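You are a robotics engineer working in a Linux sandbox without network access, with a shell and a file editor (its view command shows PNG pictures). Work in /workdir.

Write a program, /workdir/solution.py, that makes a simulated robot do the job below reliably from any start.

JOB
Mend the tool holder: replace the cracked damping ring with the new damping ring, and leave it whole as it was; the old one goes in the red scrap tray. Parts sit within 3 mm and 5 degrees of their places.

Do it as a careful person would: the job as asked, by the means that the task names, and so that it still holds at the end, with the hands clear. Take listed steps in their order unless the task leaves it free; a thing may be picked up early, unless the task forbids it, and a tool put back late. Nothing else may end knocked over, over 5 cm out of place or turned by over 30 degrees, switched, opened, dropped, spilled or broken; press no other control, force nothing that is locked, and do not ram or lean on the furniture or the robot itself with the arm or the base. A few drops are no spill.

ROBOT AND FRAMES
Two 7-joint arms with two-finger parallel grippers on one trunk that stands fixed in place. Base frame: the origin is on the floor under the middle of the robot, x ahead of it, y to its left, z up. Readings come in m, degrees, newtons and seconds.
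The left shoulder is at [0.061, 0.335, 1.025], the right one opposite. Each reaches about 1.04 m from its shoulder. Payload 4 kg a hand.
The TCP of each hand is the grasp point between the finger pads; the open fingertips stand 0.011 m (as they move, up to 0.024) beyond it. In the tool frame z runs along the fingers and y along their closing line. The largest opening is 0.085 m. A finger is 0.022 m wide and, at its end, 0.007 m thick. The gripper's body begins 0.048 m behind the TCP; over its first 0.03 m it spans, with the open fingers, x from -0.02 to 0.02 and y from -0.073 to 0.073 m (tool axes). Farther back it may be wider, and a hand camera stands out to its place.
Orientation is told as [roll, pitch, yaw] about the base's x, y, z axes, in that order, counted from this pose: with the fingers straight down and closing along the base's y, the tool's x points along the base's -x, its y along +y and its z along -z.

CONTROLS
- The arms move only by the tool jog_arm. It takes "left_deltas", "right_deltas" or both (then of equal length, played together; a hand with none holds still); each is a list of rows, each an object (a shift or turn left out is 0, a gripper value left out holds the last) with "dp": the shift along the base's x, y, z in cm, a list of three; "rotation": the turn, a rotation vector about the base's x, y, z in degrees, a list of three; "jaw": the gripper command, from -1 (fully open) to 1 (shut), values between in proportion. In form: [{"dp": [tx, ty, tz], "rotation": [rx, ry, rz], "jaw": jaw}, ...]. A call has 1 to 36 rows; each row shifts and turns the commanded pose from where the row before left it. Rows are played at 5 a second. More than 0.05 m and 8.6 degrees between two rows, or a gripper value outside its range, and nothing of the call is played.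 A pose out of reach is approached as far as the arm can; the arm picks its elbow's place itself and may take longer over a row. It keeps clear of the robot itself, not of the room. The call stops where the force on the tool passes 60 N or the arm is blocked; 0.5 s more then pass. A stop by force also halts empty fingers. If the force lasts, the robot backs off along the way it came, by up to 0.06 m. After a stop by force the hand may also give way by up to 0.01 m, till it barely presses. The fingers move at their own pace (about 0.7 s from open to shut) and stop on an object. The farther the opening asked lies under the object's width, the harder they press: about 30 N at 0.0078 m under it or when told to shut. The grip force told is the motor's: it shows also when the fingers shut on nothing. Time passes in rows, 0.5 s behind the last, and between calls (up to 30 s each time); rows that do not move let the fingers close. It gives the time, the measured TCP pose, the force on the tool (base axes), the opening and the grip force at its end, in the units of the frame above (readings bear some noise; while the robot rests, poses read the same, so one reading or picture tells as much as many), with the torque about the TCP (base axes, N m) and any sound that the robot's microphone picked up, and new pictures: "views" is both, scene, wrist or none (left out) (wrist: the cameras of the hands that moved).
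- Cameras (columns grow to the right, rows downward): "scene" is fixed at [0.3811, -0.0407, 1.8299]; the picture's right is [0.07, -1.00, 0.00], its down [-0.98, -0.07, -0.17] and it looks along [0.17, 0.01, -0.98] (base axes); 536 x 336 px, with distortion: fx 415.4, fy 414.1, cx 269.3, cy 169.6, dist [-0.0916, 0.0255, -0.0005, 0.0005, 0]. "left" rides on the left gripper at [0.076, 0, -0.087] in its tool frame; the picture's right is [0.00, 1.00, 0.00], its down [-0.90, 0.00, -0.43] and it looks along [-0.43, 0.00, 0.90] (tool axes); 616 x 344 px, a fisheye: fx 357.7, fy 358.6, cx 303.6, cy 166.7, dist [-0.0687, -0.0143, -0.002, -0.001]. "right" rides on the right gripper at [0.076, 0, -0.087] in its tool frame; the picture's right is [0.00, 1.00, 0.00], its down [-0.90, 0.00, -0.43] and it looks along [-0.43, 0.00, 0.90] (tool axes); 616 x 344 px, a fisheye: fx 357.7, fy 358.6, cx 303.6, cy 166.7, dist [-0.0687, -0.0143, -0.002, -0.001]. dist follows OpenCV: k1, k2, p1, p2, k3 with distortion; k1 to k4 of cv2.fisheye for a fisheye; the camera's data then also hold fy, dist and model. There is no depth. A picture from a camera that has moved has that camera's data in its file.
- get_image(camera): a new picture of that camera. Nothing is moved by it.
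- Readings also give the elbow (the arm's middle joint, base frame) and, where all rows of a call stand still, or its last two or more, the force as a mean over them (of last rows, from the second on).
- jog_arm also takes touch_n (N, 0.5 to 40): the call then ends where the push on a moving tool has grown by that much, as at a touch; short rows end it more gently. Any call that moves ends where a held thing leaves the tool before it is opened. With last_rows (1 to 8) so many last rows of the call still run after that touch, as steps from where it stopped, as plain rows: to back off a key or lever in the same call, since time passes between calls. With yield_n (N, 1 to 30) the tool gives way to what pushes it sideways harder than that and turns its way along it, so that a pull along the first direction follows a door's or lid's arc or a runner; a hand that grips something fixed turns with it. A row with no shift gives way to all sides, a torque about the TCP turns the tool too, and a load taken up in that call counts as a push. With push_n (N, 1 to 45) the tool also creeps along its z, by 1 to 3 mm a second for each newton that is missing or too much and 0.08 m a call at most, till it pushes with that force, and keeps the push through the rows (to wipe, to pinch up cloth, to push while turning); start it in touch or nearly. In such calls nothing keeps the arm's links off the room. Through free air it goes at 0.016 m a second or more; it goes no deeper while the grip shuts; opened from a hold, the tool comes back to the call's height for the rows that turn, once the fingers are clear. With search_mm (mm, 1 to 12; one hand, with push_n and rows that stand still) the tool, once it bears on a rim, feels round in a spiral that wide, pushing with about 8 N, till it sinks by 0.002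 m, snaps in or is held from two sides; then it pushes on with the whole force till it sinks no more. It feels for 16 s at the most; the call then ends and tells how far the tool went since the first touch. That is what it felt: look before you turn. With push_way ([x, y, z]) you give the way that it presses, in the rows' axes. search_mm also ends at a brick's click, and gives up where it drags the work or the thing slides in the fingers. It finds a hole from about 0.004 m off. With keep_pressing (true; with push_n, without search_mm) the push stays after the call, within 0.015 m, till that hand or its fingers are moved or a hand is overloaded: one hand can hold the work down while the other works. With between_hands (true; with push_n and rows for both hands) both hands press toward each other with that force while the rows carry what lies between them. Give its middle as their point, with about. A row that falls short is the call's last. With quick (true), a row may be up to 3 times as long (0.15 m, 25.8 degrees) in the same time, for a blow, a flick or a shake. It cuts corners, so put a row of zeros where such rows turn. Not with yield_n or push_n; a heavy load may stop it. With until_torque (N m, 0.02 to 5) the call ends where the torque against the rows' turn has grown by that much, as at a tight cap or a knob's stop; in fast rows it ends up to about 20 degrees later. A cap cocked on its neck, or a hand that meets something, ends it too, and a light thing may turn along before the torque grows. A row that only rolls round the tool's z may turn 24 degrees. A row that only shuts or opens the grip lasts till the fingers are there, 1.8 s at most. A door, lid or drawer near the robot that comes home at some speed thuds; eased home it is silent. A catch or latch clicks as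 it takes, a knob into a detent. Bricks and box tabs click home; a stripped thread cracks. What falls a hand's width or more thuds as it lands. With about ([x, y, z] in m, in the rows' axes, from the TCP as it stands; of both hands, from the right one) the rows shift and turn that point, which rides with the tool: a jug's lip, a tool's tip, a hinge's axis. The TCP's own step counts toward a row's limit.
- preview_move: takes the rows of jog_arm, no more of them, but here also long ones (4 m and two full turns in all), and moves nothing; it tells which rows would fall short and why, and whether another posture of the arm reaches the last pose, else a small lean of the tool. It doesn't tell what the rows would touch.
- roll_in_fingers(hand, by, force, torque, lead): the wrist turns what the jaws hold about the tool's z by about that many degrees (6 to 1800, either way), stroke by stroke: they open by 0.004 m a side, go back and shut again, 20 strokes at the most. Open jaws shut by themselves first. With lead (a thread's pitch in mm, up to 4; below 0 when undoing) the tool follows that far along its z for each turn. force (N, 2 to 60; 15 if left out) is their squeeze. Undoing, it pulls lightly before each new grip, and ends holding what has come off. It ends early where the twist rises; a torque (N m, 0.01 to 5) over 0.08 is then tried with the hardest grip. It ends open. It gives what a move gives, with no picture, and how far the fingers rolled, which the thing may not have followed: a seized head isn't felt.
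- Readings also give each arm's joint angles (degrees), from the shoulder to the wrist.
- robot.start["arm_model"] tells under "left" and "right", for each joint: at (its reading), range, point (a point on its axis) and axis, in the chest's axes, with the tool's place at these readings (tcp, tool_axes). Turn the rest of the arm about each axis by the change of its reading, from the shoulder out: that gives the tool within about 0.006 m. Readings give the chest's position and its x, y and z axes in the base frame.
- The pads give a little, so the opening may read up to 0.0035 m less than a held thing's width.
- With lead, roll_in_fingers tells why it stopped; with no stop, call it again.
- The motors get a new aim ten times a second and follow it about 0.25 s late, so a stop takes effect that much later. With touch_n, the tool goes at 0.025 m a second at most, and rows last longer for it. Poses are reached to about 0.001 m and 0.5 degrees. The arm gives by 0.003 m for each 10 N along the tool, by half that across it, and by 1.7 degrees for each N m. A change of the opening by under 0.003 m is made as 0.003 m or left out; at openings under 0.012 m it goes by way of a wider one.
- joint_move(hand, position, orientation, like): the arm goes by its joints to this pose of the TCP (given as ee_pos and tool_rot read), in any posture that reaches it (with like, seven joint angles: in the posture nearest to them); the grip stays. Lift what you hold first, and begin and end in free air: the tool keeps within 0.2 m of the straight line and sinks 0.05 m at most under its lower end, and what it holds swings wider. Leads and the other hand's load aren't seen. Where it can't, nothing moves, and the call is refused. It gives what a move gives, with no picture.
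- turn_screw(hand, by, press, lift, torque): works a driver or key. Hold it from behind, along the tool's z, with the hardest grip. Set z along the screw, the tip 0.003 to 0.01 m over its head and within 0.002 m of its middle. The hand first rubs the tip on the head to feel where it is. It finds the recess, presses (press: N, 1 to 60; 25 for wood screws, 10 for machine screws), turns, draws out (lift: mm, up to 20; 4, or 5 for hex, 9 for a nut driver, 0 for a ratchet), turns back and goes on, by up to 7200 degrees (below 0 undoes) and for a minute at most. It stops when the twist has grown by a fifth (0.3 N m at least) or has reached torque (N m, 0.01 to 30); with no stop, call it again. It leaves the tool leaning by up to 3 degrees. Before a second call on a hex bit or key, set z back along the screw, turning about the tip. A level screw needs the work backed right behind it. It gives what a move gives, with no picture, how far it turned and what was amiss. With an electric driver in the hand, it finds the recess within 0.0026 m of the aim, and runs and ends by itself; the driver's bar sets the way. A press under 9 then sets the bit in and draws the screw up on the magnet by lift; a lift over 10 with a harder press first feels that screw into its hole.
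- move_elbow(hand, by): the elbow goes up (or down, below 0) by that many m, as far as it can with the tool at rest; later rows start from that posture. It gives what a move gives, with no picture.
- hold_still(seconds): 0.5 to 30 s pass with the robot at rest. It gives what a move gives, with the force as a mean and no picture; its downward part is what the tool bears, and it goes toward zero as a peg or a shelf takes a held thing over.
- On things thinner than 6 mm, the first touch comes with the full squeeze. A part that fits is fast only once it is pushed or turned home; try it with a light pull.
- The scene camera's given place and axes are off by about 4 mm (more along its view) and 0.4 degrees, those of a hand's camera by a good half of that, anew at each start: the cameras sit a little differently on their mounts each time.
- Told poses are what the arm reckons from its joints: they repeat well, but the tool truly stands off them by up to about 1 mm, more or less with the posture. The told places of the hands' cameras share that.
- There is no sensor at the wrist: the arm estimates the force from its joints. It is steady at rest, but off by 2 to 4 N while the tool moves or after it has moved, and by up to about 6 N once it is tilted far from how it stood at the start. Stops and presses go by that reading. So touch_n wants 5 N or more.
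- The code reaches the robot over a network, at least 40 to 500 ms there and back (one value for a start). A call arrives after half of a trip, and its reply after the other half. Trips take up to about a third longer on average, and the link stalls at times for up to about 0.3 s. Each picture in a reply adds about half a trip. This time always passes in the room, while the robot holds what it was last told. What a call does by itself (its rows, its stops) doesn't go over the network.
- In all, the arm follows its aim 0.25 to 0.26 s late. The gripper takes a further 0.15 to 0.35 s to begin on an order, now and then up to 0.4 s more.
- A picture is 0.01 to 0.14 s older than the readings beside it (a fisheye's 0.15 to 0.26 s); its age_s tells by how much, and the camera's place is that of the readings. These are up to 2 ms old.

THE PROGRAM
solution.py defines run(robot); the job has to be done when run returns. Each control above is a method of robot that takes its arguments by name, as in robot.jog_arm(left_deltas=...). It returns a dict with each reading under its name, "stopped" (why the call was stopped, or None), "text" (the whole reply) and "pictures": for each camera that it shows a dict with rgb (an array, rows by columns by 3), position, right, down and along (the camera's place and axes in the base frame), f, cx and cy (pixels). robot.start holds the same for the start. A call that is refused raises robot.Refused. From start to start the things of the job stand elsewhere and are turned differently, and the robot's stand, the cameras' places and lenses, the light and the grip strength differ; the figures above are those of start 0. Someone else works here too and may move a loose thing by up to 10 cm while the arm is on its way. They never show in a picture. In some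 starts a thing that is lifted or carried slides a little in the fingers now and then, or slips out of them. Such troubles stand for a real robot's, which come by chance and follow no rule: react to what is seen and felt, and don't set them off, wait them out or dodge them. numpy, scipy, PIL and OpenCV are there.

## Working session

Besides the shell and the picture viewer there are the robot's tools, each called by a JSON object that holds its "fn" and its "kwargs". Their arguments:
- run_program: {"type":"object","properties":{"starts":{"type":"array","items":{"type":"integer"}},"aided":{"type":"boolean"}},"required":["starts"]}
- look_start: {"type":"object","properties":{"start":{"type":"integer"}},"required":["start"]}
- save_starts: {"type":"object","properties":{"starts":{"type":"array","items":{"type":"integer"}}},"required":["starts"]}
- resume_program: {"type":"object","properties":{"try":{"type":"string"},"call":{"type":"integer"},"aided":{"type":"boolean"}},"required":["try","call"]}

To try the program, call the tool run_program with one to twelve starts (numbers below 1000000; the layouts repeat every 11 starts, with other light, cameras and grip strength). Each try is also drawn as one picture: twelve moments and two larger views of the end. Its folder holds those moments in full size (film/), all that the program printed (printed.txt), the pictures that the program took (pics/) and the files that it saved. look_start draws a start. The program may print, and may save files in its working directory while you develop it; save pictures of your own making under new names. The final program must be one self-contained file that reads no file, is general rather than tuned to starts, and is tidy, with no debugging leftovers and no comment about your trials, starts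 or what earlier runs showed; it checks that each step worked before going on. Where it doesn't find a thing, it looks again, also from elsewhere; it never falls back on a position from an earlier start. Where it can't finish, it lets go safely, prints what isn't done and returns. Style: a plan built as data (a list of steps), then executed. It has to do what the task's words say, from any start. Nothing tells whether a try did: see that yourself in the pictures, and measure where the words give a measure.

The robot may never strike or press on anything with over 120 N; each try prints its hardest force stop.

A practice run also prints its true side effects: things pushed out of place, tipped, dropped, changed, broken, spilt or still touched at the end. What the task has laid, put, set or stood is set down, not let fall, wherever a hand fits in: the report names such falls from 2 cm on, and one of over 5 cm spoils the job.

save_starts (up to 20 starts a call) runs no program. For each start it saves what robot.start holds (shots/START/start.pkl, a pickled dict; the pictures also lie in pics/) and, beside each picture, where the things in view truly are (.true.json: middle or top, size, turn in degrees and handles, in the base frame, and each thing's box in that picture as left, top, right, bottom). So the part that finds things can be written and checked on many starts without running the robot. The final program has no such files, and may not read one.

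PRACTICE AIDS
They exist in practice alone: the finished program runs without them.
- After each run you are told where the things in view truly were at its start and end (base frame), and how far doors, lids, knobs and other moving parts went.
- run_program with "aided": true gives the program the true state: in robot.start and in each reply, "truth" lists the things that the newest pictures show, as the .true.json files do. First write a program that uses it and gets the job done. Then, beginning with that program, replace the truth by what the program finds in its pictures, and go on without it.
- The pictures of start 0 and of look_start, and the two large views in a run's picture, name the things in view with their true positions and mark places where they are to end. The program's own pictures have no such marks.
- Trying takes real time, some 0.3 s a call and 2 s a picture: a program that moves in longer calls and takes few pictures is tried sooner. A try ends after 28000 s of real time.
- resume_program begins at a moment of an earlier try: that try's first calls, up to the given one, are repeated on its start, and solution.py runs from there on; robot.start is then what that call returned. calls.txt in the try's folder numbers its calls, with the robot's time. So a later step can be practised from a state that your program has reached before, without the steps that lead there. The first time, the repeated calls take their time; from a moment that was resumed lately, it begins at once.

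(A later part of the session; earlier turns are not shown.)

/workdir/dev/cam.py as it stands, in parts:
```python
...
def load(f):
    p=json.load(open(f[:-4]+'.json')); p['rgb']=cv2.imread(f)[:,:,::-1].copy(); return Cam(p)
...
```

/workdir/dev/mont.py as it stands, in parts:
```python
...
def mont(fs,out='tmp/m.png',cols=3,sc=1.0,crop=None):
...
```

```bash
cd /workdir && cat solution.py && ls dev runs && cat dev/aided3.py
```

```text
import numpy as np, cv2, pickle, json
from scipy.spatial.transform import Rotation as Rot
NAMES=['dust cap','locking sleeve','cracked damping ring','new damping ring','red scrap tray']
OUT=[]
def say(*a): OUT.append(' '.join(map(str,a)))
def att(yaw,lean=0): return Rot.from_euler('yz',[lean,yaw],degrees=True)
def jw(w): return float(np.clip(1-2*w/0.085,-1,1))
def wrap(a): return (a+180)%360-180
class Lost(Exception): pass
class Hand:
    def __init__(s,robot,side):
        s.robot=robot; s.side=side; s.r=robot.start; s.aim=s.pos; s.lean=0.; s.T={}; s.log=[]; s.note(robot.start,'start')
        s.sh=np.array([0.061,0.335 if side=='left' else -0.335])
        sg=-1 if side=='left' else 1
        y=s.neutral(s.pos)+sg*s.r[side+'_joint angles'][6]
        s.yaw=y+wrap(0-y)
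    def neutral(s,p): d=p[:2]-s.sh; return np.degrees(np.arctan2(d[1],d[0]))+180
    def note(s,r,tag):
        for t in r.get('truth',[]):
            if t['name'] in NAMES:
                o=s.T.get(t['name'])
                if o and (np.linalg.norm(np.array(o['centre'])-t['centre'])>0.0015 or abs(o['tilt']-t['tilt'])>2):
                    say('      ',t['name'],t['centre'],'yaw',t['yaw'],'tilt',t['tilt'],'rel',np.round((np.array(t['centre'])-s.pos)*1000))
                s.T[t['name']]=t
        if r.get('pictures'): s.log.append(dict(tag=tag,side=s.side,r=r))
    @property
    def pos(s): return np.array(s.r[s.side+'_ee_pos'])
    @property
    def width(s): return s.r[s.side+'_gripper_width']
    def jog(s,rows,tag='',**kw):
        s.r=r=s.robot.jog_arm(**{s.side+'_deltas':rows},**kw); h=s.side
        say('%-14s'%tag,'t=%.1f'%r['clock'], r[h+'_ee_pos'],r[h+'_tool_rot'],'j7',r[h+'_joint angles'][6],'F',r.get(h+'_mean force',r[h+'_ft_force']),'w',r[h+'_gripper_width'],'gf',r[h+'_gripper_force'],(r['stopped'] or '')[:70],r.get('heard',''),[l for l in r['text'].split('\n') if 'short' in l] or '')
        s.note(r,tag)
        return r
    def move(s,p,yaw=None,lean=None,step=0.03,jaw=None,rest=0,tag='',**kw):
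        p=np.array(p,float); yaw=s.yaw if yaw is None else yaw; lean=s.lean if lean is None else lean
        n=int(max(1,np.ceil(np.linalg.norm(p-s.aim)/step),np.ceil((abs(yaw-s.yaw)+abs(lean-s.lean))/8)))
        Rs=[att(s.yaw+(yaw-s.yaw)*i/n,s.lean+(lean-s.lean)*i/n) for i in range(n+1)]
        rows=[{'dp':((p-s.aim)/n*100).tolist(),'rotation':(Rs[i+1]*Rs[i].inv()).as_rotvec(degrees=True).tolist()} for i in range(n)]
        if jaw is not None: rows[0]['jaw']=jw(jaw)
        rows+=[{}]*rest
        while len(rows)>36: s.jog(rows[:30],tag); rows=rows[30:]
        r=s.jog(rows,tag,**kw)
        short='short' in r['text']
        s.aim=s.pos if r['stopped'] or short else p; s.yaw=yaw; s.lean=lean
        if short: s.yaw=yaw+wrap(r[s.side+'_tool_rot'][2]-yaw)
        if r['stopped'] and 'left the' in r['stopped']: say('LEFT')
        return r
    def grip(s,w,tag='grip',**kw): return s.jog([{'jaw':jw(w)}],tag,**kw)
    def look(s,p,tag,**kw): return s.move(p,rest=2,views=kw.pop('views','wrist'),tag=tag,**kw)
    def at(s,n): return np.array(s.T[n]['centre'])


def run(robot):
    s=robot.start
    a=Hand(robot,'right'); a.yaw=s['right_tool_rot'][2]
    a.look(a.aim,'x')
    c=np.array([0.52,-0.01])
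    n=min(NAMES[:4],key=lambda n:np.linalg.norm(a.at(n)-a.pos) if n in a.T else 9)
    half={'d':0.01,'l':0.0175,'n':0.0065}[n[0]]
    R=att(a.yaw)
    def go(p,**k):
        a.move(p,**k); a.aim=a.pos if np.linalg.norm(a.pos-p)>0.0012 else a.aim; a.move(p,rest=2,views='wrist')
    try:
      for w in ([None,0.0] if n[0]=='d' else [None]):
       if w is not None: a.grip(w)
       for dx,dy in [(0,0),(1,0),(0,1),(-2,0),(0,-2),(3,0),(0,3)]:
        go([*c,0.978+half+0.018],step=0.01)
        rel=a.at(n)-a.pos
        if np.linalg.norm(rel)>0.035: print('lost'); return
        q=c-rel[:2]+R.apply([dx/1000,dy/1000,0])[:2]; off=-rel[2]
        go([*q,0.976+half+off],step=0.005); w0=a.width; e=a.at(n)[:2]-c
        r=a.move([*q,(0.9555 if n[0]=='d' else 0.945)+half+off],step=0.003,touch_n=8,views='wrist')
        print(n[:4],(dx,dy),'true off',np.round(R.inv().apply([*e,0])[:2]*1000),'w',w0,a.width,'bottom',round(a.pos[2]-off-half,4),'rel',np.round((a.at(n)-a.pos)*1000),a.T[n]['tilt'],r['right_ft_force'],(r['stopped'] or '')[32:55])
    finally: open('log.txt','w').write('\n'.join(OUT))
dev:
aided1.py
aided2.py
aided3.py
base.py
cam.py
mont.py

runs:
002_start0
003_start0
004_start0
005_start0
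006_start1
006_start2
006_start3
006_start6
007_start1
007_start10
007_start2
007_start3
007_start4
007_start5
007_start6
007_start7
007_start8
007_start9
008_start11
008_start12
008_start2
008_start3
008_start5
008_start6
008_start7
008_start9
009_start12
010_start9
011_start3
import numpy as np, cv2, pickle, json
from scipy.spatial.transform import Rotation as Rot
NAMES=['dust cap','locking sleeve','cracked damping ring','new damping ring','red scrap tray']
OUT=[]
def say(*a): OUT.append(' '.join(map(str,a)))
def att(yaw,lean=0): return Rot.from_euler('yz',[lean,yaw],degrees=True)
def jw(w): return float(np.clip(1-2*w/0.085,-1,1))
def wrap(a): return (a+180)%360-180
class Lost(Exception): pass
class Hand:
    def __init__(s,robot,side):
        s.robot=robot; s.side=side; s.r=robot.start; s.aim=s.pos; s.lean=0.; s.T={}; s.log=[]; s.note(robot.start,'start')
        s.sh=np.array([0.061,0.335 if side=='left' else -0.335])
        sg=-1 if side=='left' else 1
        y=s.neutral(s.pos)+sg*s.r[side+'_joint angles'][6]
        s.yaw=y+wrap(0-y)
    def neutral(s,p): d=p[:2]-s.sh; return np.degrees(np.arctan2(d[1],d[0]))+180
    def note(s,r,tag):
        for t in r.get('truth',[]):
            if t['name'] in NAMES:
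                o=s.T.get(t['name'])
                if o and (np.linalg.norm(np.array(o['centre'])-t['centre'])>0.0015 or abs(o['tilt']-t['tilt'])>2):
                    say('      ',t['name'],t['centre'],'yaw',t['yaw'],'tilt',t['tilt'],'rel',np.round((np.array(t['centre'])-s.pos)*1000))
                s.T[t['name']]=t
        if r.get('pictures'): s.log.append(dict(tag=tag,side=s.side,r=r))
    @property
    def pos(s): return np.array(s.r[s.side+'_ee_pos'])
    @property
    def width(s): return s.r[s.side+'_gripper_width']
    def jog(s,rows,tag='',**kw):
        s.r=r=s.robot.jog_arm(**{s.side+'_deltas':rows},**kw); h=s.side
        say('%-14s'%tag,'t=%.1f'%r['clock'], r[h+'_ee_pos'],r[h+'_tool_rot'],'j7',r[h+'_joint angles'][6],'F',r.get(h+'_mean force',r[h+'_ft_force']),'w',r[h+'_gripper_width'],'gf',r[h+'_gripper_force'],(r['stopped'] or '')[:70],r.get('heard',''),[l for l in r['text'].split('\n') if 'short' in l] or '')
        s.note(r,tag)
        return r
    def move(s,p,yaw=None,lean=None,step=0.03,jaw=None,rest=0,tag='',**kw):
        p=np.array(p,float); yaw=s.yaw if yaw is None else yaw; lean=s.lean if lean is None else lean
        n=int(max(1,np.ceil(np.linalg.norm(p-s.aim)/step),np.ceil((abs(yaw-s.yaw)+abs(lean-s.lean))/8)))
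        Rs=[att(s.yaw+(yaw-s.yaw)*i/n,s.lean+(lean-s.lean)*i/n) for i in range(n+1)]
        rows=[{'dp':((p-s.aim)/n*100).tolist(),'rotation':(Rs[i+1]*Rs[i].inv()).as_rotvec(degrees=True).tolist()} for i in range(n)]
        if jaw is not None: rows[0]['jaw']=jw(jaw)
        rows+=[{}]*rest
        while len(rows)>36: s.jog(rows[:30],tag); rows=rows[30:]
        r=s.jog(rows,tag,**kw)
        short='short' in r['text']
        s.aim=s.pos if r['stopped'] or short else p; s.yaw=yaw; s.lean=lean
        if short: s.yaw=yaw+wrap(r[s.side+'_tool_rot'][2]-yaw)
        if r['stopped'] and 'left the' in r['stopped']: say('LEFT')
        return r
    def grip(s,w,tag='grip',**kw): return s.jog([{'jaw':jw(w)}],tag,**kw)
    def look(s,p,tag,**kw): return s.move(p,rest=2,views=kw.pop('views','wrist'),tag=tag,**kw)
    def at(s,n): return np.array(s.T[n]['centre'])

def posture(h,p):
    az=wrap(h.neutral(p)-180); sg=-1 if h.side=='left' else 1
    h.r=h.robot.joint_move(hand=h.side,position=list(map(float,p)),orientation=[0,0,float(wrap(az+180))],like=[sg*az,20,0,75,0,85,0])
    h.aim=h.pos; h.yaw=az+180
    say('posture',h.r['clock'],h.pos,h.r[h.side+'_tool_rot'],h.r[h.side+'_joint angles'],h.r['stopped'])
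def run(robot):
    T={t['name']:t for t in robot.start['truth']}
    c=np.array(T['dust cap']['centre'][:2])
    side='left' if c[1]>0 else 'right'; sg=1 if side=='left' else -1
    idle=Hand(robot,'right' if side=='left' else 'left')
    posture(idle,np.array([0.36,-sg*0.45,1.2]))
    a=Hand(robot,side)
    try: job(a,c,sg,T)
    except Lost as e:
        print('GAVE UP',e)
        a.look([*a.pos[:2],1.02],'lost',views='both')
    finally:
        pickle.dump(a.log,open('log.pkl','wb'))
        open('log.txt','w').write('\n'.join(OUT))
P={'dust cap':(0.016,0.037,0.010,0.964),'locking sleeve':(0.0175,0.044,0.0175,0.9355),'cracked damping ring':(0.015,0.042,0.0065,0.9115),'new damping ring':(0.0165,0.042,0.0065,0.9115)}
def job(a,c,sg,T):
    sh=a.sh
    Y=a.neutral(c)
    posture(a,np.array([*(c+(sh-c)/np.linalg.norm(sh-c)*0.08),1.12]))
    a.look(a.aim,'far',views='both')
    for y in (90,-90,0): a.look([*c,1.0],'cal',yaw=Y+y)
    by=np.radians(T['red scrap tray']['yaw']+90); ex=np.array([np.cos(by),np.sin(by)]); ey=np.array([-ex[1],ex[0]])
    cands=[c+ex*i+ey*j for i in np.arange(-0.11,0.16,0.01) for j in np.arange(-0.15,0.3,0.01)]
    def spot(avoid):
        tray=a.at('red scrap tray')[:2]
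        ok=[p for p in cands if np.linalg.norm(p-c)>0.10 and all(np.linalg.norm(p-q)>0.075 for q in avoid) and (abs((p-tray)@ex)>0.105 or abs((p-tray)@ey)>0.095) and np.linalg.norm(p-sh)<0.672]
        return min(ok,key=lambda p:np.linalg.norm(p-c))
    def yaw_at(p):
        d=c-p
        if np.linalg.norm(d)>0.01 and (np.linalg.norm(p-att(Y).apply([0.08,0,0])[:2]-c)<0.085 or np.linalg.norm(d)<0.10): return Y+np.clip(wrap(np.degrees(np.arctan2(d[1],d[0]))-Y),-120,120)
        return Y
    def check(n,tag):
        rel=a.at(n)-a.pos
        if np.linalg.norm(rel[:2])>0.012 or rel[2]<-0.034 or a.r[a.side+'_gripper_force']<0.4:
            a.jog([{}]*8,'after',views='both')
            t=a.T[n]; print('LOST',n,tag,'t',a.r['clock'],'tcp',a.pos,'now',t['centre'],t['tilt'],t['yaw']); raise Lost(n)
        if abs(rel[2]+P[n][0])>0.0025 or a.T[n]['tilt']>2 or np.linalg.norm(rel[:2])>0.0025: print('slid',n,tag,np.round(rel*1000),a.T[n]['tilt'],a.T[n]['yaw'])
    def pick(n):
        off,w,half,zs=P[n]
        for k in range(3):
            p=a.at(n)
            a.move([*a.aim[:2],1.0],jaw=0.07)
            a.move([*p[:2],1.0],yaw=yaw_at(p[:2]))
            a.look([*p[:2],min(1.0,p[2]+half+0.05) if p[2]<0.89 else 1.0],'find '+n[:6],views='wrist')
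            if np.linalg.norm(a.at(n)-p)<0.003: break
            print('MOVED',n,p,a.at(n),a.r['clock'])
        if a.T[n]['tilt']>10 and a.T[n]['tilt']<170: raise RuntimeError('tilted')
        a.move([*p[:2],p[2]+off],step=0.01,rest=1)
        a.grip(w,views='wrist')
        a.move([*p[:2],p[2]+off+0.012],step=0.004,tag='pull')
        a.look([*p[:2],0.976+off+half],'held '+n[:6],step=0.015); check(n,'held')
    def down(n,p,zz):
        off,w,half,zs=P[n]
        a.look([*p,a.aim[2]],'over '+n[:6],yaw=yaw_at(p)); check(n,'over')
        a.look([*p,zz+half+off+0.015],'low '+n[:6]); check(n,'low')
        off=a.pos[2]-a.at(n)[2]
        a.move([*p,zz+half+off+0.0005],step=0.004,touch_n=6,tag='set')
        a.grip(0.068)
        a.look([*p,a.aim[2]+0.03],'parked '+n[:6])
    def fit(n):
        off,w,half,zs=P[n]
        a.look([*c,a.aim[2]],'above '+n[:6],yaw=Y); check(n,'above')
        q=c-(a.at(n)[:2]-a.pos[:2]); off=a.pos[2]-a.at(n)[2]
        a.move([*q,0.971+off+half],step=0.005,rest=1)
        a.move([*q,zs+off+(0.002 if n=='dust cap' else 0)],step=0.004,touch_n=8,tag='fit',views='wrist')
        a.grip(0.07)
        a.look([*c,1.0],'fitted '+n[:6],step=0.015)
    def press(tag):
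        a.move([*c,1.006],jaw=0.07); a.grip(0.02); a.move([*c,1.0])
        a.jog([{}]*10,tag,push_n=20); a.aim=a.pos
        a.jog([{}]*3,tag,push_n=20); a.aim=a.pos
        print(tag,a.pos,a.r[a.side+'_ft_force'],[o.split()[-1] for o in OUT[-4:] if 'snap' in o])
        a.move([*c,1.02]); a.aim=a.pos; a.move([*c,1.01],jaw=0.07,rest=2)
    def retry(n,f):
        for k in range(4):
            try: pick(n); return f()
            except Lost: pass
        raise Lost(n)
    press('press0')
    parks=[]
    for n in ('dust cap','locking sleeve'):
        p=spot([a.at('new damping ring')[:2]]+parks); parks.append(p)
        retry(n,lambda:down(n,p,0.85))
    retry('cracked damping ring',lambda:down('cracked damping ring',a.at('red scrap tray')[:2],0.854))
    for n in ('new damping ring','locking sleeve','dust cap'): retry(n,lambda:fit(n))
    press('press1')
    a.look([*c,1.0],'last')
    a.move([*c,1.02])
    a.look([0.35,sg*0.35,1.15],'end',views='both')
```

```bash
cd /workdir && cat dev/cam.py dev/mont.py && sed -n 50,95p runs/008_start12/calls.txt
```

```text
import numpy as np, cv2, json
class Cam:
    def __init__(s,p):
        s.rgb=p['rgb']; s.o=np.array(p['position'],float)
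        s.R=np.array([p['right'],p['down'],p['along']],float)
        u,_,v=np.linalg.svd(s.R); s.R=u@v
        s.f=np.array([p['f'],p.get('fy',p['f'])]); s.c=np.array([p['cx'],p['cy']]); s.k=np.array(p['dist'],float); s.fish=p['model']=='fisheye'
    def project(s,P):
        q=(np.asarray(P,float)-s.o)@s.R.T
        if s.fish:
            r=np.hypot(q[...,0],q[...,1]); t=np.arctan2(r,q[...,2]); t2=t*t
            d=t*(1+t2*(s.k[0]+t2*(s.k[1]+t2*(s.k[2]+t2*s.k[3]))))
            xy=q[...,:2]*(d/np.maximum(r,1e-9))[...,None]
        else:
            x=q[...,0]/q[...,2]; y=q[...,1]/q[...,2]; r2=x*x+y*y
            k1,k2,p1,p2,k3=s.k
            g=1+r2*(k1+r2*(k2+r2*k3))
            xy=np.stack([x*g+2*p1*x*y+p2*(r2+2*x*x),y*g+p1*(r2+2*y*y)+2*p2*x*y],-1)
        return xy*s.f+s.c
    def ray(s,uv):
        uv=np.asarray(uv,float).reshape(-1,1,2)
        K=np.array([[s.f[0],0,s.c[0]],[0,s.f[1],s.c[1]],[0,0,1]])
        xy=(cv2.fisheye.undistortPoints(uv,K,s.k) if s.fish else cv2.undistortPoints(uv,K,s.k)).reshape(-1,2)
        d=np.c_[xy,np.ones(len(xy))]@s.R
        return d/np.linalg.norm(d,axis=1,keepdims=True)
    def on_z(s,uv,z):
        d=s.ray(uv); return s.o+d*((z-s.o[2])/d[:,2])[:,None]
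def load(f):
    p=json.load(open(f[:-4]+'.json')); p['rgb']=cv2.imread(f)[:,:,::-1].copy(); return Cam(p)
def ortho(cam,c,z,half,res):
    n=int(2*half/res); g=(np.arange(n)-(n-1)/2)*res
    X,Y=np.meshgrid(g,g,indexing='ij')
    uv=cam.project(np.stack([c[0]+X,c[1]+Y,np.full_like(X,z)],-1)).astype(np.float32)
    return cv2.remap(cam.rgb,uv[...,0],uv[...,1],cv2.INTER_CUBIC)
import cv2,glob,numpy as np,sys
def mont(fs,out='tmp/m.png',cols=3,sc=1.0,crop=None):
    ims=[]
    for f in fs:
        im=cv2.imread(f) if isinstance(f,str) else f
        if crop: im=im[crop[1]:crop[3],crop[0]:crop[2]]
        im=cv2.resize(im,None,fx=sc,fy=sc,interpolation=cv2.INTER_CUBIC)
        if isinstance(f,str): cv2.putText(im,f.split('/')[1][:3]+' '+f.split('/')[-1][:-4],(3,14),0,0.5,(0,255,255),1)
        ims.append(im)
    H=max(i.shape[0] for i in ims);W=max(i.shape[1] for i in ims)
    ims=[cv2.copyMakeBorder(i,0,H-i.shape[0],0,W-i.shape[1],0) for i in ims]
    while len(ims)%cols: ims.append(ims[0]*0)
    cv2.imwrite(out,np.vstack([np.hstack(ims[i:i+cols]) for i in range(0,len(ims),cols)]))
if __name__=='__main__':
    fs=sorted(glob.glob(sys.argv[1]))
    print([f.split('/')[-1] for f in fs])
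    mont(fs,cols=int(sys.argv[2]),sc=float(sys.argv[3]),crop=eval(sys.argv[4]) if len(sys.argv)>4 else None)
50 105.0 s jog_arm
51 107.1 s jog_arm
52 108.8 s jog_arm
53 110.7 s jog_arm
54 112.7 s jog_arm
55 114.2 s jog_arm
56 116.9 s jog_arm
57 118.9 s jog_arm
58 120.0 s jog_arm
59 124.1 s jog_arm
60 125.6 s jog_arm
61 127.7 s jog_arm
62 128.6 s jog_arm
63 132.3 s jog_arm
64 133.9 s jog_arm
65 136.1 s jog_arm
66 138.1 s jog_arm
67 139.6 s jog_arm
68 142.3 s jog_arm
69 146.4 s jog_arm
70 147.5 s jog_arm
71 151.0 s jog_arm
72 152.6 s jog_arm
73 154.5 s jog_arm
74 155.4 s jog_arm
75 156.9 s jog_arm
76 158.5 s jog_arm
77 160.4 s jog_arm
78 162.5 s jog_arm
79 164.0 s jog_arm
80 166.7 s jog_arm
81 168.6 s jog_arm
82 170.0 s jog_arm
83 171.7 s jog_arm
84 173.2 s jog_arm
85 174.4 s jog_arm
86 175.4 s jog_arm
87 176.8 s jog_arm
88 177.7 s jog_arm
89 180.4 s jog_arm
90 181.6 s jog_arm
91 182.5 s jog_arm
92 183.8 s jog_arm
93 185.1 s jog_arm
94 186.1 s jog_arm
95 189.9 s jog_arm
```

{"fn": "resume_program", "kwargs": {"try": "008_start12", "call": 57, "aided": true}}

```text
start 12: the program ran to its end; ended at 131 s after 8 calls; force stops 0; side effects: none; picture: runs/012_start12/film.png
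truly, at the start (base frame, m): new damping ring middle [0.607, 0.001, 0.857], turned -71.0 degrees; locking sleeve middle [0.52, -0.01, 0.936], turned -90.0 degrees; dust cap middle [0.52, -0.01, 0.964], turned -90.0 degrees; cracked damping ring middle [0.52, -0.01, 0.912], turned -90.0 degrees; scrap tray top [0.46, 0.125, 0.854], turned -90.0 degrees; face gear middle [0.555, -0.26, 0.857], turned -90.0 degrees; red scrap tray middle [0.46, 0.125, 0.861], turned -90.0 degrees; scorched armature middle [0.47, -0.45, 0.871], turned -90.0 degrees; ball bearing started in its seat middle [0.675, -0.3, 0.872], slid to 0.0 (shut 0.0, open 0.006); motor end shield middle [0.675, -0.3, 0.86], turned -90.0 degrees; new armature middle [0.545, -0.45, 0.871], turned -90.0 degrees; grease brush middle [0.395, -0.47, 0.858], turned -90.0 degrees; press ram middle [0.84, -0.22, 1.042], slid to 0.0 (shut 0.0, open 0.032)
truly, at the end (base frame, m): new damping ring middle [0.52, -0.009, 0.954], turned -42.0 degrees; locking sleeve middle [0.421, -0.021, 0.868], turned 31.0 degrees; dust cap middle [0.53, -0.111, 0.86], turned -90.0 degrees; cracked damping ring middle [0.461, 0.125, 0.861], turned -89.0 degrees; scrap tray top [0.46, 0.125, 0.854], turned -90.0 degrees; red scrap tray middle [0.46, 0.125, 0.861], turned -90.0 degrees; face gear middle [0.555, -0.26, 0.857], turned -90.0 degrees; ball bearing started in its seat middle [0.675, -0.3, 0.872], slid to 0.0 (shut 0.0, open 0.006); motor end shield middle [0.675, -0.3, 0.86], turned -90.0 degrees; press ram middle [0.84, -0.22, 1.042], slid to 0.0 (shut 0.0, open 0.032)
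truly, parts that move: ball bearing started in its seat slides from 0 (shut) to 6 (open) mm: 0 at the start, 0 to 0 on the way, 0 at the end; press ram slides from 0 (shut) to 32 (open) mm: 0 at the start, 0 to 0 on the way, 0 at the end; press lever turns from 0 (shut) to 140 (open) degrees: -0 at the start, -0 to -0 on the way, -0 at the end
new  (0, 0) true off [1. 1.] w 0.0428 0.0473 bottom 0.9447 rel [ -0.  -1. -17.] 0 [1.0, 0.6, 0.2] 
lost
```

{"fn": "resume_program", "kwargs": {"try": "008_start12", "call": 69, "aided": true}}

```text
start 12: the program ran to its end; ended at 204 s after 36 calls; force stops 0; side effects: holder sleeve is still touched; picture: runs/013_start12/film.png
truly, at the start (base frame, m): new damping ring middle [0.607, 0.001, 0.857], turned -71.0 degrees; locking sleeve middle [0.52, -0.01, 0.936], turned -90.0 degrees; dust cap middle [0.52, -0.01, 0.964], turned -90.0 degrees; cracked damping ring middle [0.52, -0.01, 0.912], turned -90.0 degrees; scrap tray top [0.46, 0.125, 0.854], turned -90.0 degrees; face gear middle [0.555, -0.26, 0.857], turned -90.0 degrees; red scrap tray middle [0.46, 0.125, 0.861], turned -90.0 degrees; scorched armature middle [0.47, -0.45, 0.871], turned -90.0 degrees; ball bearing started in its seat middle [0.675, -0.3, 0.872], slid to 0.0 (shut 0.0, open 0.006); motor end shield middle [0.675, -0.3, 0.86], turned -90.0 degrees; new armature middle [0.545, -0.45, 0.871], turned -90.0 degrees; grease brush middle [0.395, -0.47, 0.858], turned -90.0 degrees; press ram middle [0.84, -0.22, 1.042], slid to 0.0 (shut 0.0, open 0.032)
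truly, at the end (base frame, m): new damping ring middle [0.52, -0.01, 0.912], turned -44.0 degrees; locking sleeve middle [0.521, -0.011, 0.969], turned -89.0 degrees; dust cap middle [0.53, -0.111, 0.86], turned -90.0 degrees; cracked damping ring middle [0.461, 0.125, 0.861], turned -89.0 degrees; scrap tray top [0.46, 0.125, 0.854], turned -90.0 degrees; red scrap tray middle [0.46, 0.125, 0.861], turned -90.0 degrees; face gear middle [0.555, -0.26, 0.857], turned -90.0 degrees; ball bearing started in its seat middle [0.675, -0.3, 0.872], slid to 0.0 (shut 0.0, open 0.006); motor end shield middle [0.675, -0.3, 0.86], turned -90.0 degrees; press ram middle [0.84, -0.22, 1.042], slid to 0.0 (shut 0.0, open 0.032)
truly, parts that move: ball bearing started in its seat slides from 0 (shut) to 6 (open) mm: 0 at the start, 0 to 0 on the way, 0 at the end; press ram slides from 0 (shut) to 32 (open) mm: 0 at the start, 0 to 0 on the way, 0 at the end
lock (0, 0) true off [0. 0.] w 0.0508 0.0508 bottom 0.9447 rel [  1.  -1. -19.] 0 [0.6, 1.4, -1.3] 
lock (1, 0) true off [1. 0.] w 0.0508 0.0508 bottom 0.9456 rel [  0.   0. -19.] 1 [3.0, 2.6, 0.8] 
lock (0, 1) true off [0. 2.] w 0.0508 0.0508 bottom 0.9455 rel [  0.  -0. -19.] 0 [-0.6, 4.2, -0.4] 
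lock (-2, 0) true off [-2.  1.] w 0.0508 0.0508 bottom 0.9448 rel [  0.  -1. -18.] 0 [-2.8, 0.0, -0.2] 
lock (0, -2) true off [ 0. -1.] w 0.0508 0.0508 bottom 0.9455 rel [  1.  -1. -19.] 0 [1.8, -1.7, -0.7] 
lock (3, 0) true off [ 2. -0.] w 0.0508 0.0508 bottom 0.9464 rel [  1.   0. -18.] 1 [4.0, 2.4, 0.0] 
lock (0, 3) true off [-0.  3.] w 0.0508 0.0508 bottom 0.952 rel [  1.  -0. -19.] 1 [-0.7, 1.6, 1.0] the force on the tool c
```

{"fn": "resume_program", "kwargs": {"try": "008_start12", "call": 81, "aided": true}}

```text
start 12: the program ran to its end; ended at 269 s after 72 calls; force stops 0; side effects: holder cap is still touched; picture: runs/014_start12/film.png
truly, at the start (base frame, m): new damping ring middle [0.607, 0.001, 0.857], turned -71.0 degrees; locking sleeve middle [0.52, -0.01, 0.936], turned -90.0 degrees; dust cap middle [0.52, -0.01, 0.964], turned -90.0 degrees; cracked damping ring middle [0.52, -0.01, 0.912], turned -90.0 degrees; scrap tray top [0.46, 0.125, 0.854], turned -90.0 degrees; face gear middle [0.555, -0.26, 0.857], turned -90.0 degrees; red scrap tray middle [0.46, 0.125, 0.861], turned -90.0 degrees; scorched armature middle [0.47, -0.45, 0.871], turned -90.0 degrees; ball bearing started in its seat middle [0.675, -0.3, 0.872], slid to 0.0 (shut 0.0, open 0.006); motor end shield middle [0.675, -0.3, 0.86], turned -90.0 degrees; new armature middle [0.545, -0.45, 0.871], turned -90.0 degrees; grease brush middle [0.395, -0.47, 0.858], turned -90.0 degrees; press ram middle [0.84, -0.22, 1.042], slid to 0.0 (shut 0.0, open 0.032)
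truly, at the end (base frame, m): new damping ring middle [0.52, -0.01, 0.912], turned -44.0 degrees; locking sleeve middle [0.52, -0.01, 0.936], turned -89.0 degrees; dust cap middle [0.522, -0.012, 0.978], turned -99.0 degrees; cracked damping ring middle [0.461, 0.125, 0.861], turned -89.0 degrees; scrap tray top [0.46, 0.125, 0.854], turned -90.0 degrees; red scrap tray middle [0.46, 0.125, 0.861], turned -90.0 degrees; face gear middle [0.555, -0.26, 0.857], turned -90.0 degrees; ball bearing started in its seat middle [0.675, -0.3, 0.872], slid to 0.0 (shut 0.0, open 0.006); motor end shield middle [0.675, -0.3, 0.86], turned -90.0 degrees; press ram middle [0.84, -0.22, 1.042], slid to 0.0 (shut 0.0, open 0.032)
truly, parts that move: ball bearing started in its seat slides from 0 (shut) to 6 (open) mm: 0 at the start, 0 to 0 on the way, 0 at the end; press ram slides from 0 (shut) to 32 (open) mm: 0 at the start, 0 to 0 on the way, 0 at the end; fuse test key slides from 0 (shut) to 2 (open) mm: -0 at the start, -0 to -0 on the way, -0 at the end; press lever turns from 0 (shut) to 140 (open) degrees: -0 at the start, -0 to -0 on the way, -0 at the end
dust (0, 0) true off [0. 0.] w 0.0417 0.0417 bottom 0.9559 rel [  0.  -0. -16.] 0 [0.3, 1.3, -0.8] 
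dust (1, 0) true off [ 1. -1.] w 0.0417 0.0417 bottom 0.9561 rel [  1.  -0. -16.] 0 [1.0, 1.6, -0.1] 
dust (0, 1) true off [-1.  2.] w 0.0417 0.0417 bottom 0.9683 rel [  0.  -1. -16.] 1 [0.7, 0.4, 0.3] he force on the tool ch
dust (-2, 0) true off [-2.  0.] w 0.0417 0.0417 bottom 0.9595 rel [  0.   0. -15.] 13 [-1.8, -2.0, 6.0] 
dust (0, -2) true off [-1. -2.] w 0.0417 0.0411 bottom 0.9565 rel [  1.  -1. -15.] 2 [1.2, -1.4, 1.5] 
dust (3, 0) true off [ 2. -0.] w 0.0411 0.0408 bottom 0.959 rel [  0.   0. -16.] 9 [4.2, 1.7, 4.6] 
dust (0, 3) true off [-0.  3.] w 0.0408 0.0408 bottom 0.967 rel [  1.  -0. -14.] 1 [0.2, -0.1, 1.3] he force on the tool ch
dust (0, 0) true off [0. 0.] w 0.0408 0.0408 bottom 0.9557 rel [  1.  -0. -14.] 1 [1.0, 0.5, -1.0] 
dust (1, 0) true off [ 1. -1.] w 0.0408 0.0408 bottom 0.9557 rel [  1.  -0. -15.] 1 [2.1, 0.6, 0.0] 
dust (0, 1) true off [0. 0.] w 0.0408 0.0408 bottom 0.9556 rel [  1.  -0. -15.] 1 [-0.1, -0.5, 2.3] 
dust (-2, 0) true off [-3. -0.] w 0.0408 0.0408 bottom 0.9684 rel [  1.  -1. -15.] 1 [0.3, 0.9, 0.6] he force on the tool ch
dust (0, -2) true off [ 0. -3.] w 0.0408 0.0408 bottom 0.9684 rel [  1.   0. -15.] 0 [-0.4, 0.5, 0.5] he force on the tool ch
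dust (3, 0) true off [3. 0.] w 0.0408 0.0408 bottom 0.9683 rel [  1.   0. -15.] 0 [-1.1, 1.1, 0.9] he force on the tool ch
dust (0, 3) true off [-0.  3.] w 0.0408 0.0408 bottom 0.9678 rel [  0.  -0. -15.] 0 [0.7, 0.1, 1.5] he force on the tool ch
```

```bash
cd /workdir && cat runs/012_start12/log.txt | cut -c1-260; echo; ls runs/012_start12/pics runs/014_start12/pics | head -40
```

```text
x              t=120.2 [0.521, -0.0093, 0.9999] [-0.2, -0.1, -144.7] j7 2.5 F [1.4, -0.03, -1.03] w 0.0428 gf 2.5   
               t=121.2 [0.5196, -0.0101, 1.002] [-0.2, -0.1, -144.7] j7 2.4 F [1.1, 0.3, -1.4] w 0.0428 gf 2.1   
       new damping ring [0.519, -0.011, 0.984] yaw -43.0 tilt 0 rel [ -1.  -1. -18.]
               t=122.5 [0.5196, -0.0101, 1.0021] [-0.2, -0.1, -144.7] j7 2.4 F [1.01, 0.31, -1.42] w 0.0428 gf 2.1   
               t=123.4 [0.5206, -0.0097, 0.9998] [-0.2, -0.1, -144.7] j7 2.4 F [0.4, 0.0, -0.8] w 0.0428 gf 1.9   
       new damping ring [0.52, -0.011, 0.982] yaw -43.0 tilt 0 rel [ -1.  -1. -18.]
               t=124.7 [0.5205, -0.0097, 1.0] [-0.2, -0.1, -144.7] j7 2.4 F [0.4, -0.05, -0.75] w 0.0428 gf 1.8   
               t=127.7 [0.5205, -0.0095, 0.9693] [-0.2, -0.1, -144.7] j7 2.5 F [1.0, 0.6, 0.2] w 0.0473 gf 20.3   
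       new damping ring [0.52, -0.01, 0.952] yaw -43.0 tilt 0 rel [ -0.  -1. -17.]
               t=129.7 [0.5201, -0.0097, 1.0022] [-0.2, 0.0, -144.6] j7 2.4 F [0.6, 0.4, -0.6] w 0.0517 gf 0.0 stopped in row 4 (right hand): the held thing left the tool; the comma  
       new damping ring [0.52, -0.009, 0.955] yaw -42.0 tilt 12 rel [ -0.   1. -47.]
LEFT
               t=130.9 [0.52, -0.0097, 1.002] [-0.2, 0.0, -144.6] j7 2.4 F [0.62, 0.52, -0.62] w 0.042 gf 0.1   

runs/012_start12/pics:
077_right.json
077_right.png
078_right.json
078_right.png
080_right.json
080_right.png
083_right.json
083_right.png
084_right.json
084_right.png
086_right.json
086_right.png

runs/014_start12/pics:
110_right.json
110_right.png
111_right.json
111_right.png
114_right.json
114_right.png
116_right.json
116_right.png
117_right.json
117_right.png
119_right.json
119_right.png
122_right.json
122_right.png
123_right.json
123_right.png
125_right.json
125_right.png
127_right.json
127_right.png
128_right.json
128_right.png
131_right.json
131_right.png
133_right.json
```

View /workdir/runs/012_start12/film.png

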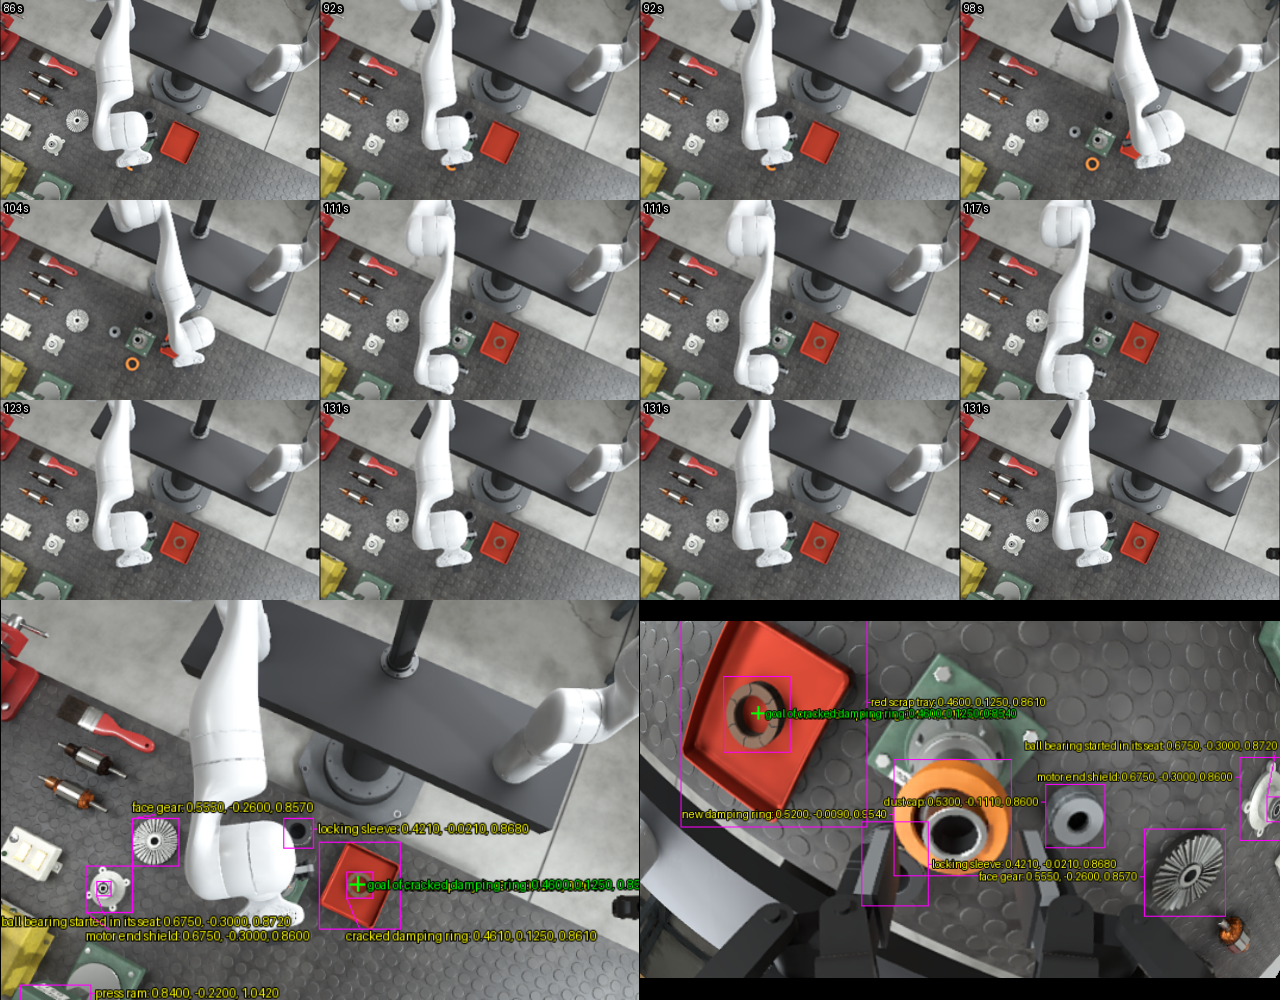

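```bash
cd /workdir && cat > dev/data.py <<'E'
import pickle,glob,numpy as np,sys,os
sys.path.insert(0,'/workdir/dev')
def logs(pat='runs/00[78]_start*'):
    for d in sorted(glob.glob(pat)):
        if os.path.exists(d+'/log.pkl'): yield d[5:],pickle.load(open(d+'/log.pkl','rb'))
def truth(e): return {t['name']:t for t in e['r'].get('truth',[])}
E
python3 - <<'E'
import sys; sys.path.insert(0,'dev')
from data import *; from mont import mont
for d,L in logs():
    print(d,len(L),end='; ')
d,L=list(logs('runs/008_start12'))[0]
print([e['tag'] for e in L])
sel=[e for e in L if e['tag'] in('held dust c','low dust c','parked dust c','held lockin','parked lockin','find cracke','held cracke','parked cracke','find new da','above new da','fitted new da','find lockin','above lockin','fitted lockin','above dust c','last')]
import cv2
ims=[]
for e in sel:
    im=e['r']['pictures'][e['side']]['rgb'][:,:,::-1].copy(); cv2.putText(im,e['tag'],(110,20),0,0.6,(0,255,255),1); ims.append(im[:,100:516])
mont(ims[:16],cols=4)
E
```

```text
007_start1 46; 007_start10 46; 007_start2 44; 007_start3 46; 007_start4 46; 007_start5 13; 007_start7 31; 007_start8 46; 007_start9 13; 008_start11 43; 008_start12 43; 008_start2 26; 008_start3 26; 008_start5 49; 008_start6 27; 008_start7 51; 008_start9 51; ['start', 'far', 'cal', 'cal', 'cal', 'find dust c', 'grip', 'held dust c', 'over dust c', 'low dust c', 'parked dust c', 'find lockin', 'grip', 'held lockin', 'over lockin', 'low lockin', 'parked lockin', 'find cracke', 'grip', 'held cracke', 'over cracke', 'low cracke', 'parked cracke', 'find new da', 'grip', 'held new da', 'above new da', 'fit', 'fitted new da', 'find lockin', 'grip', 'held lockin', 'above lockin', 'fit', 'fitted lockin', 'find dust c', 'grip', 'held dust c', 'above dust c', 'fit',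 'fitted dust c', 'last', 'end']
```

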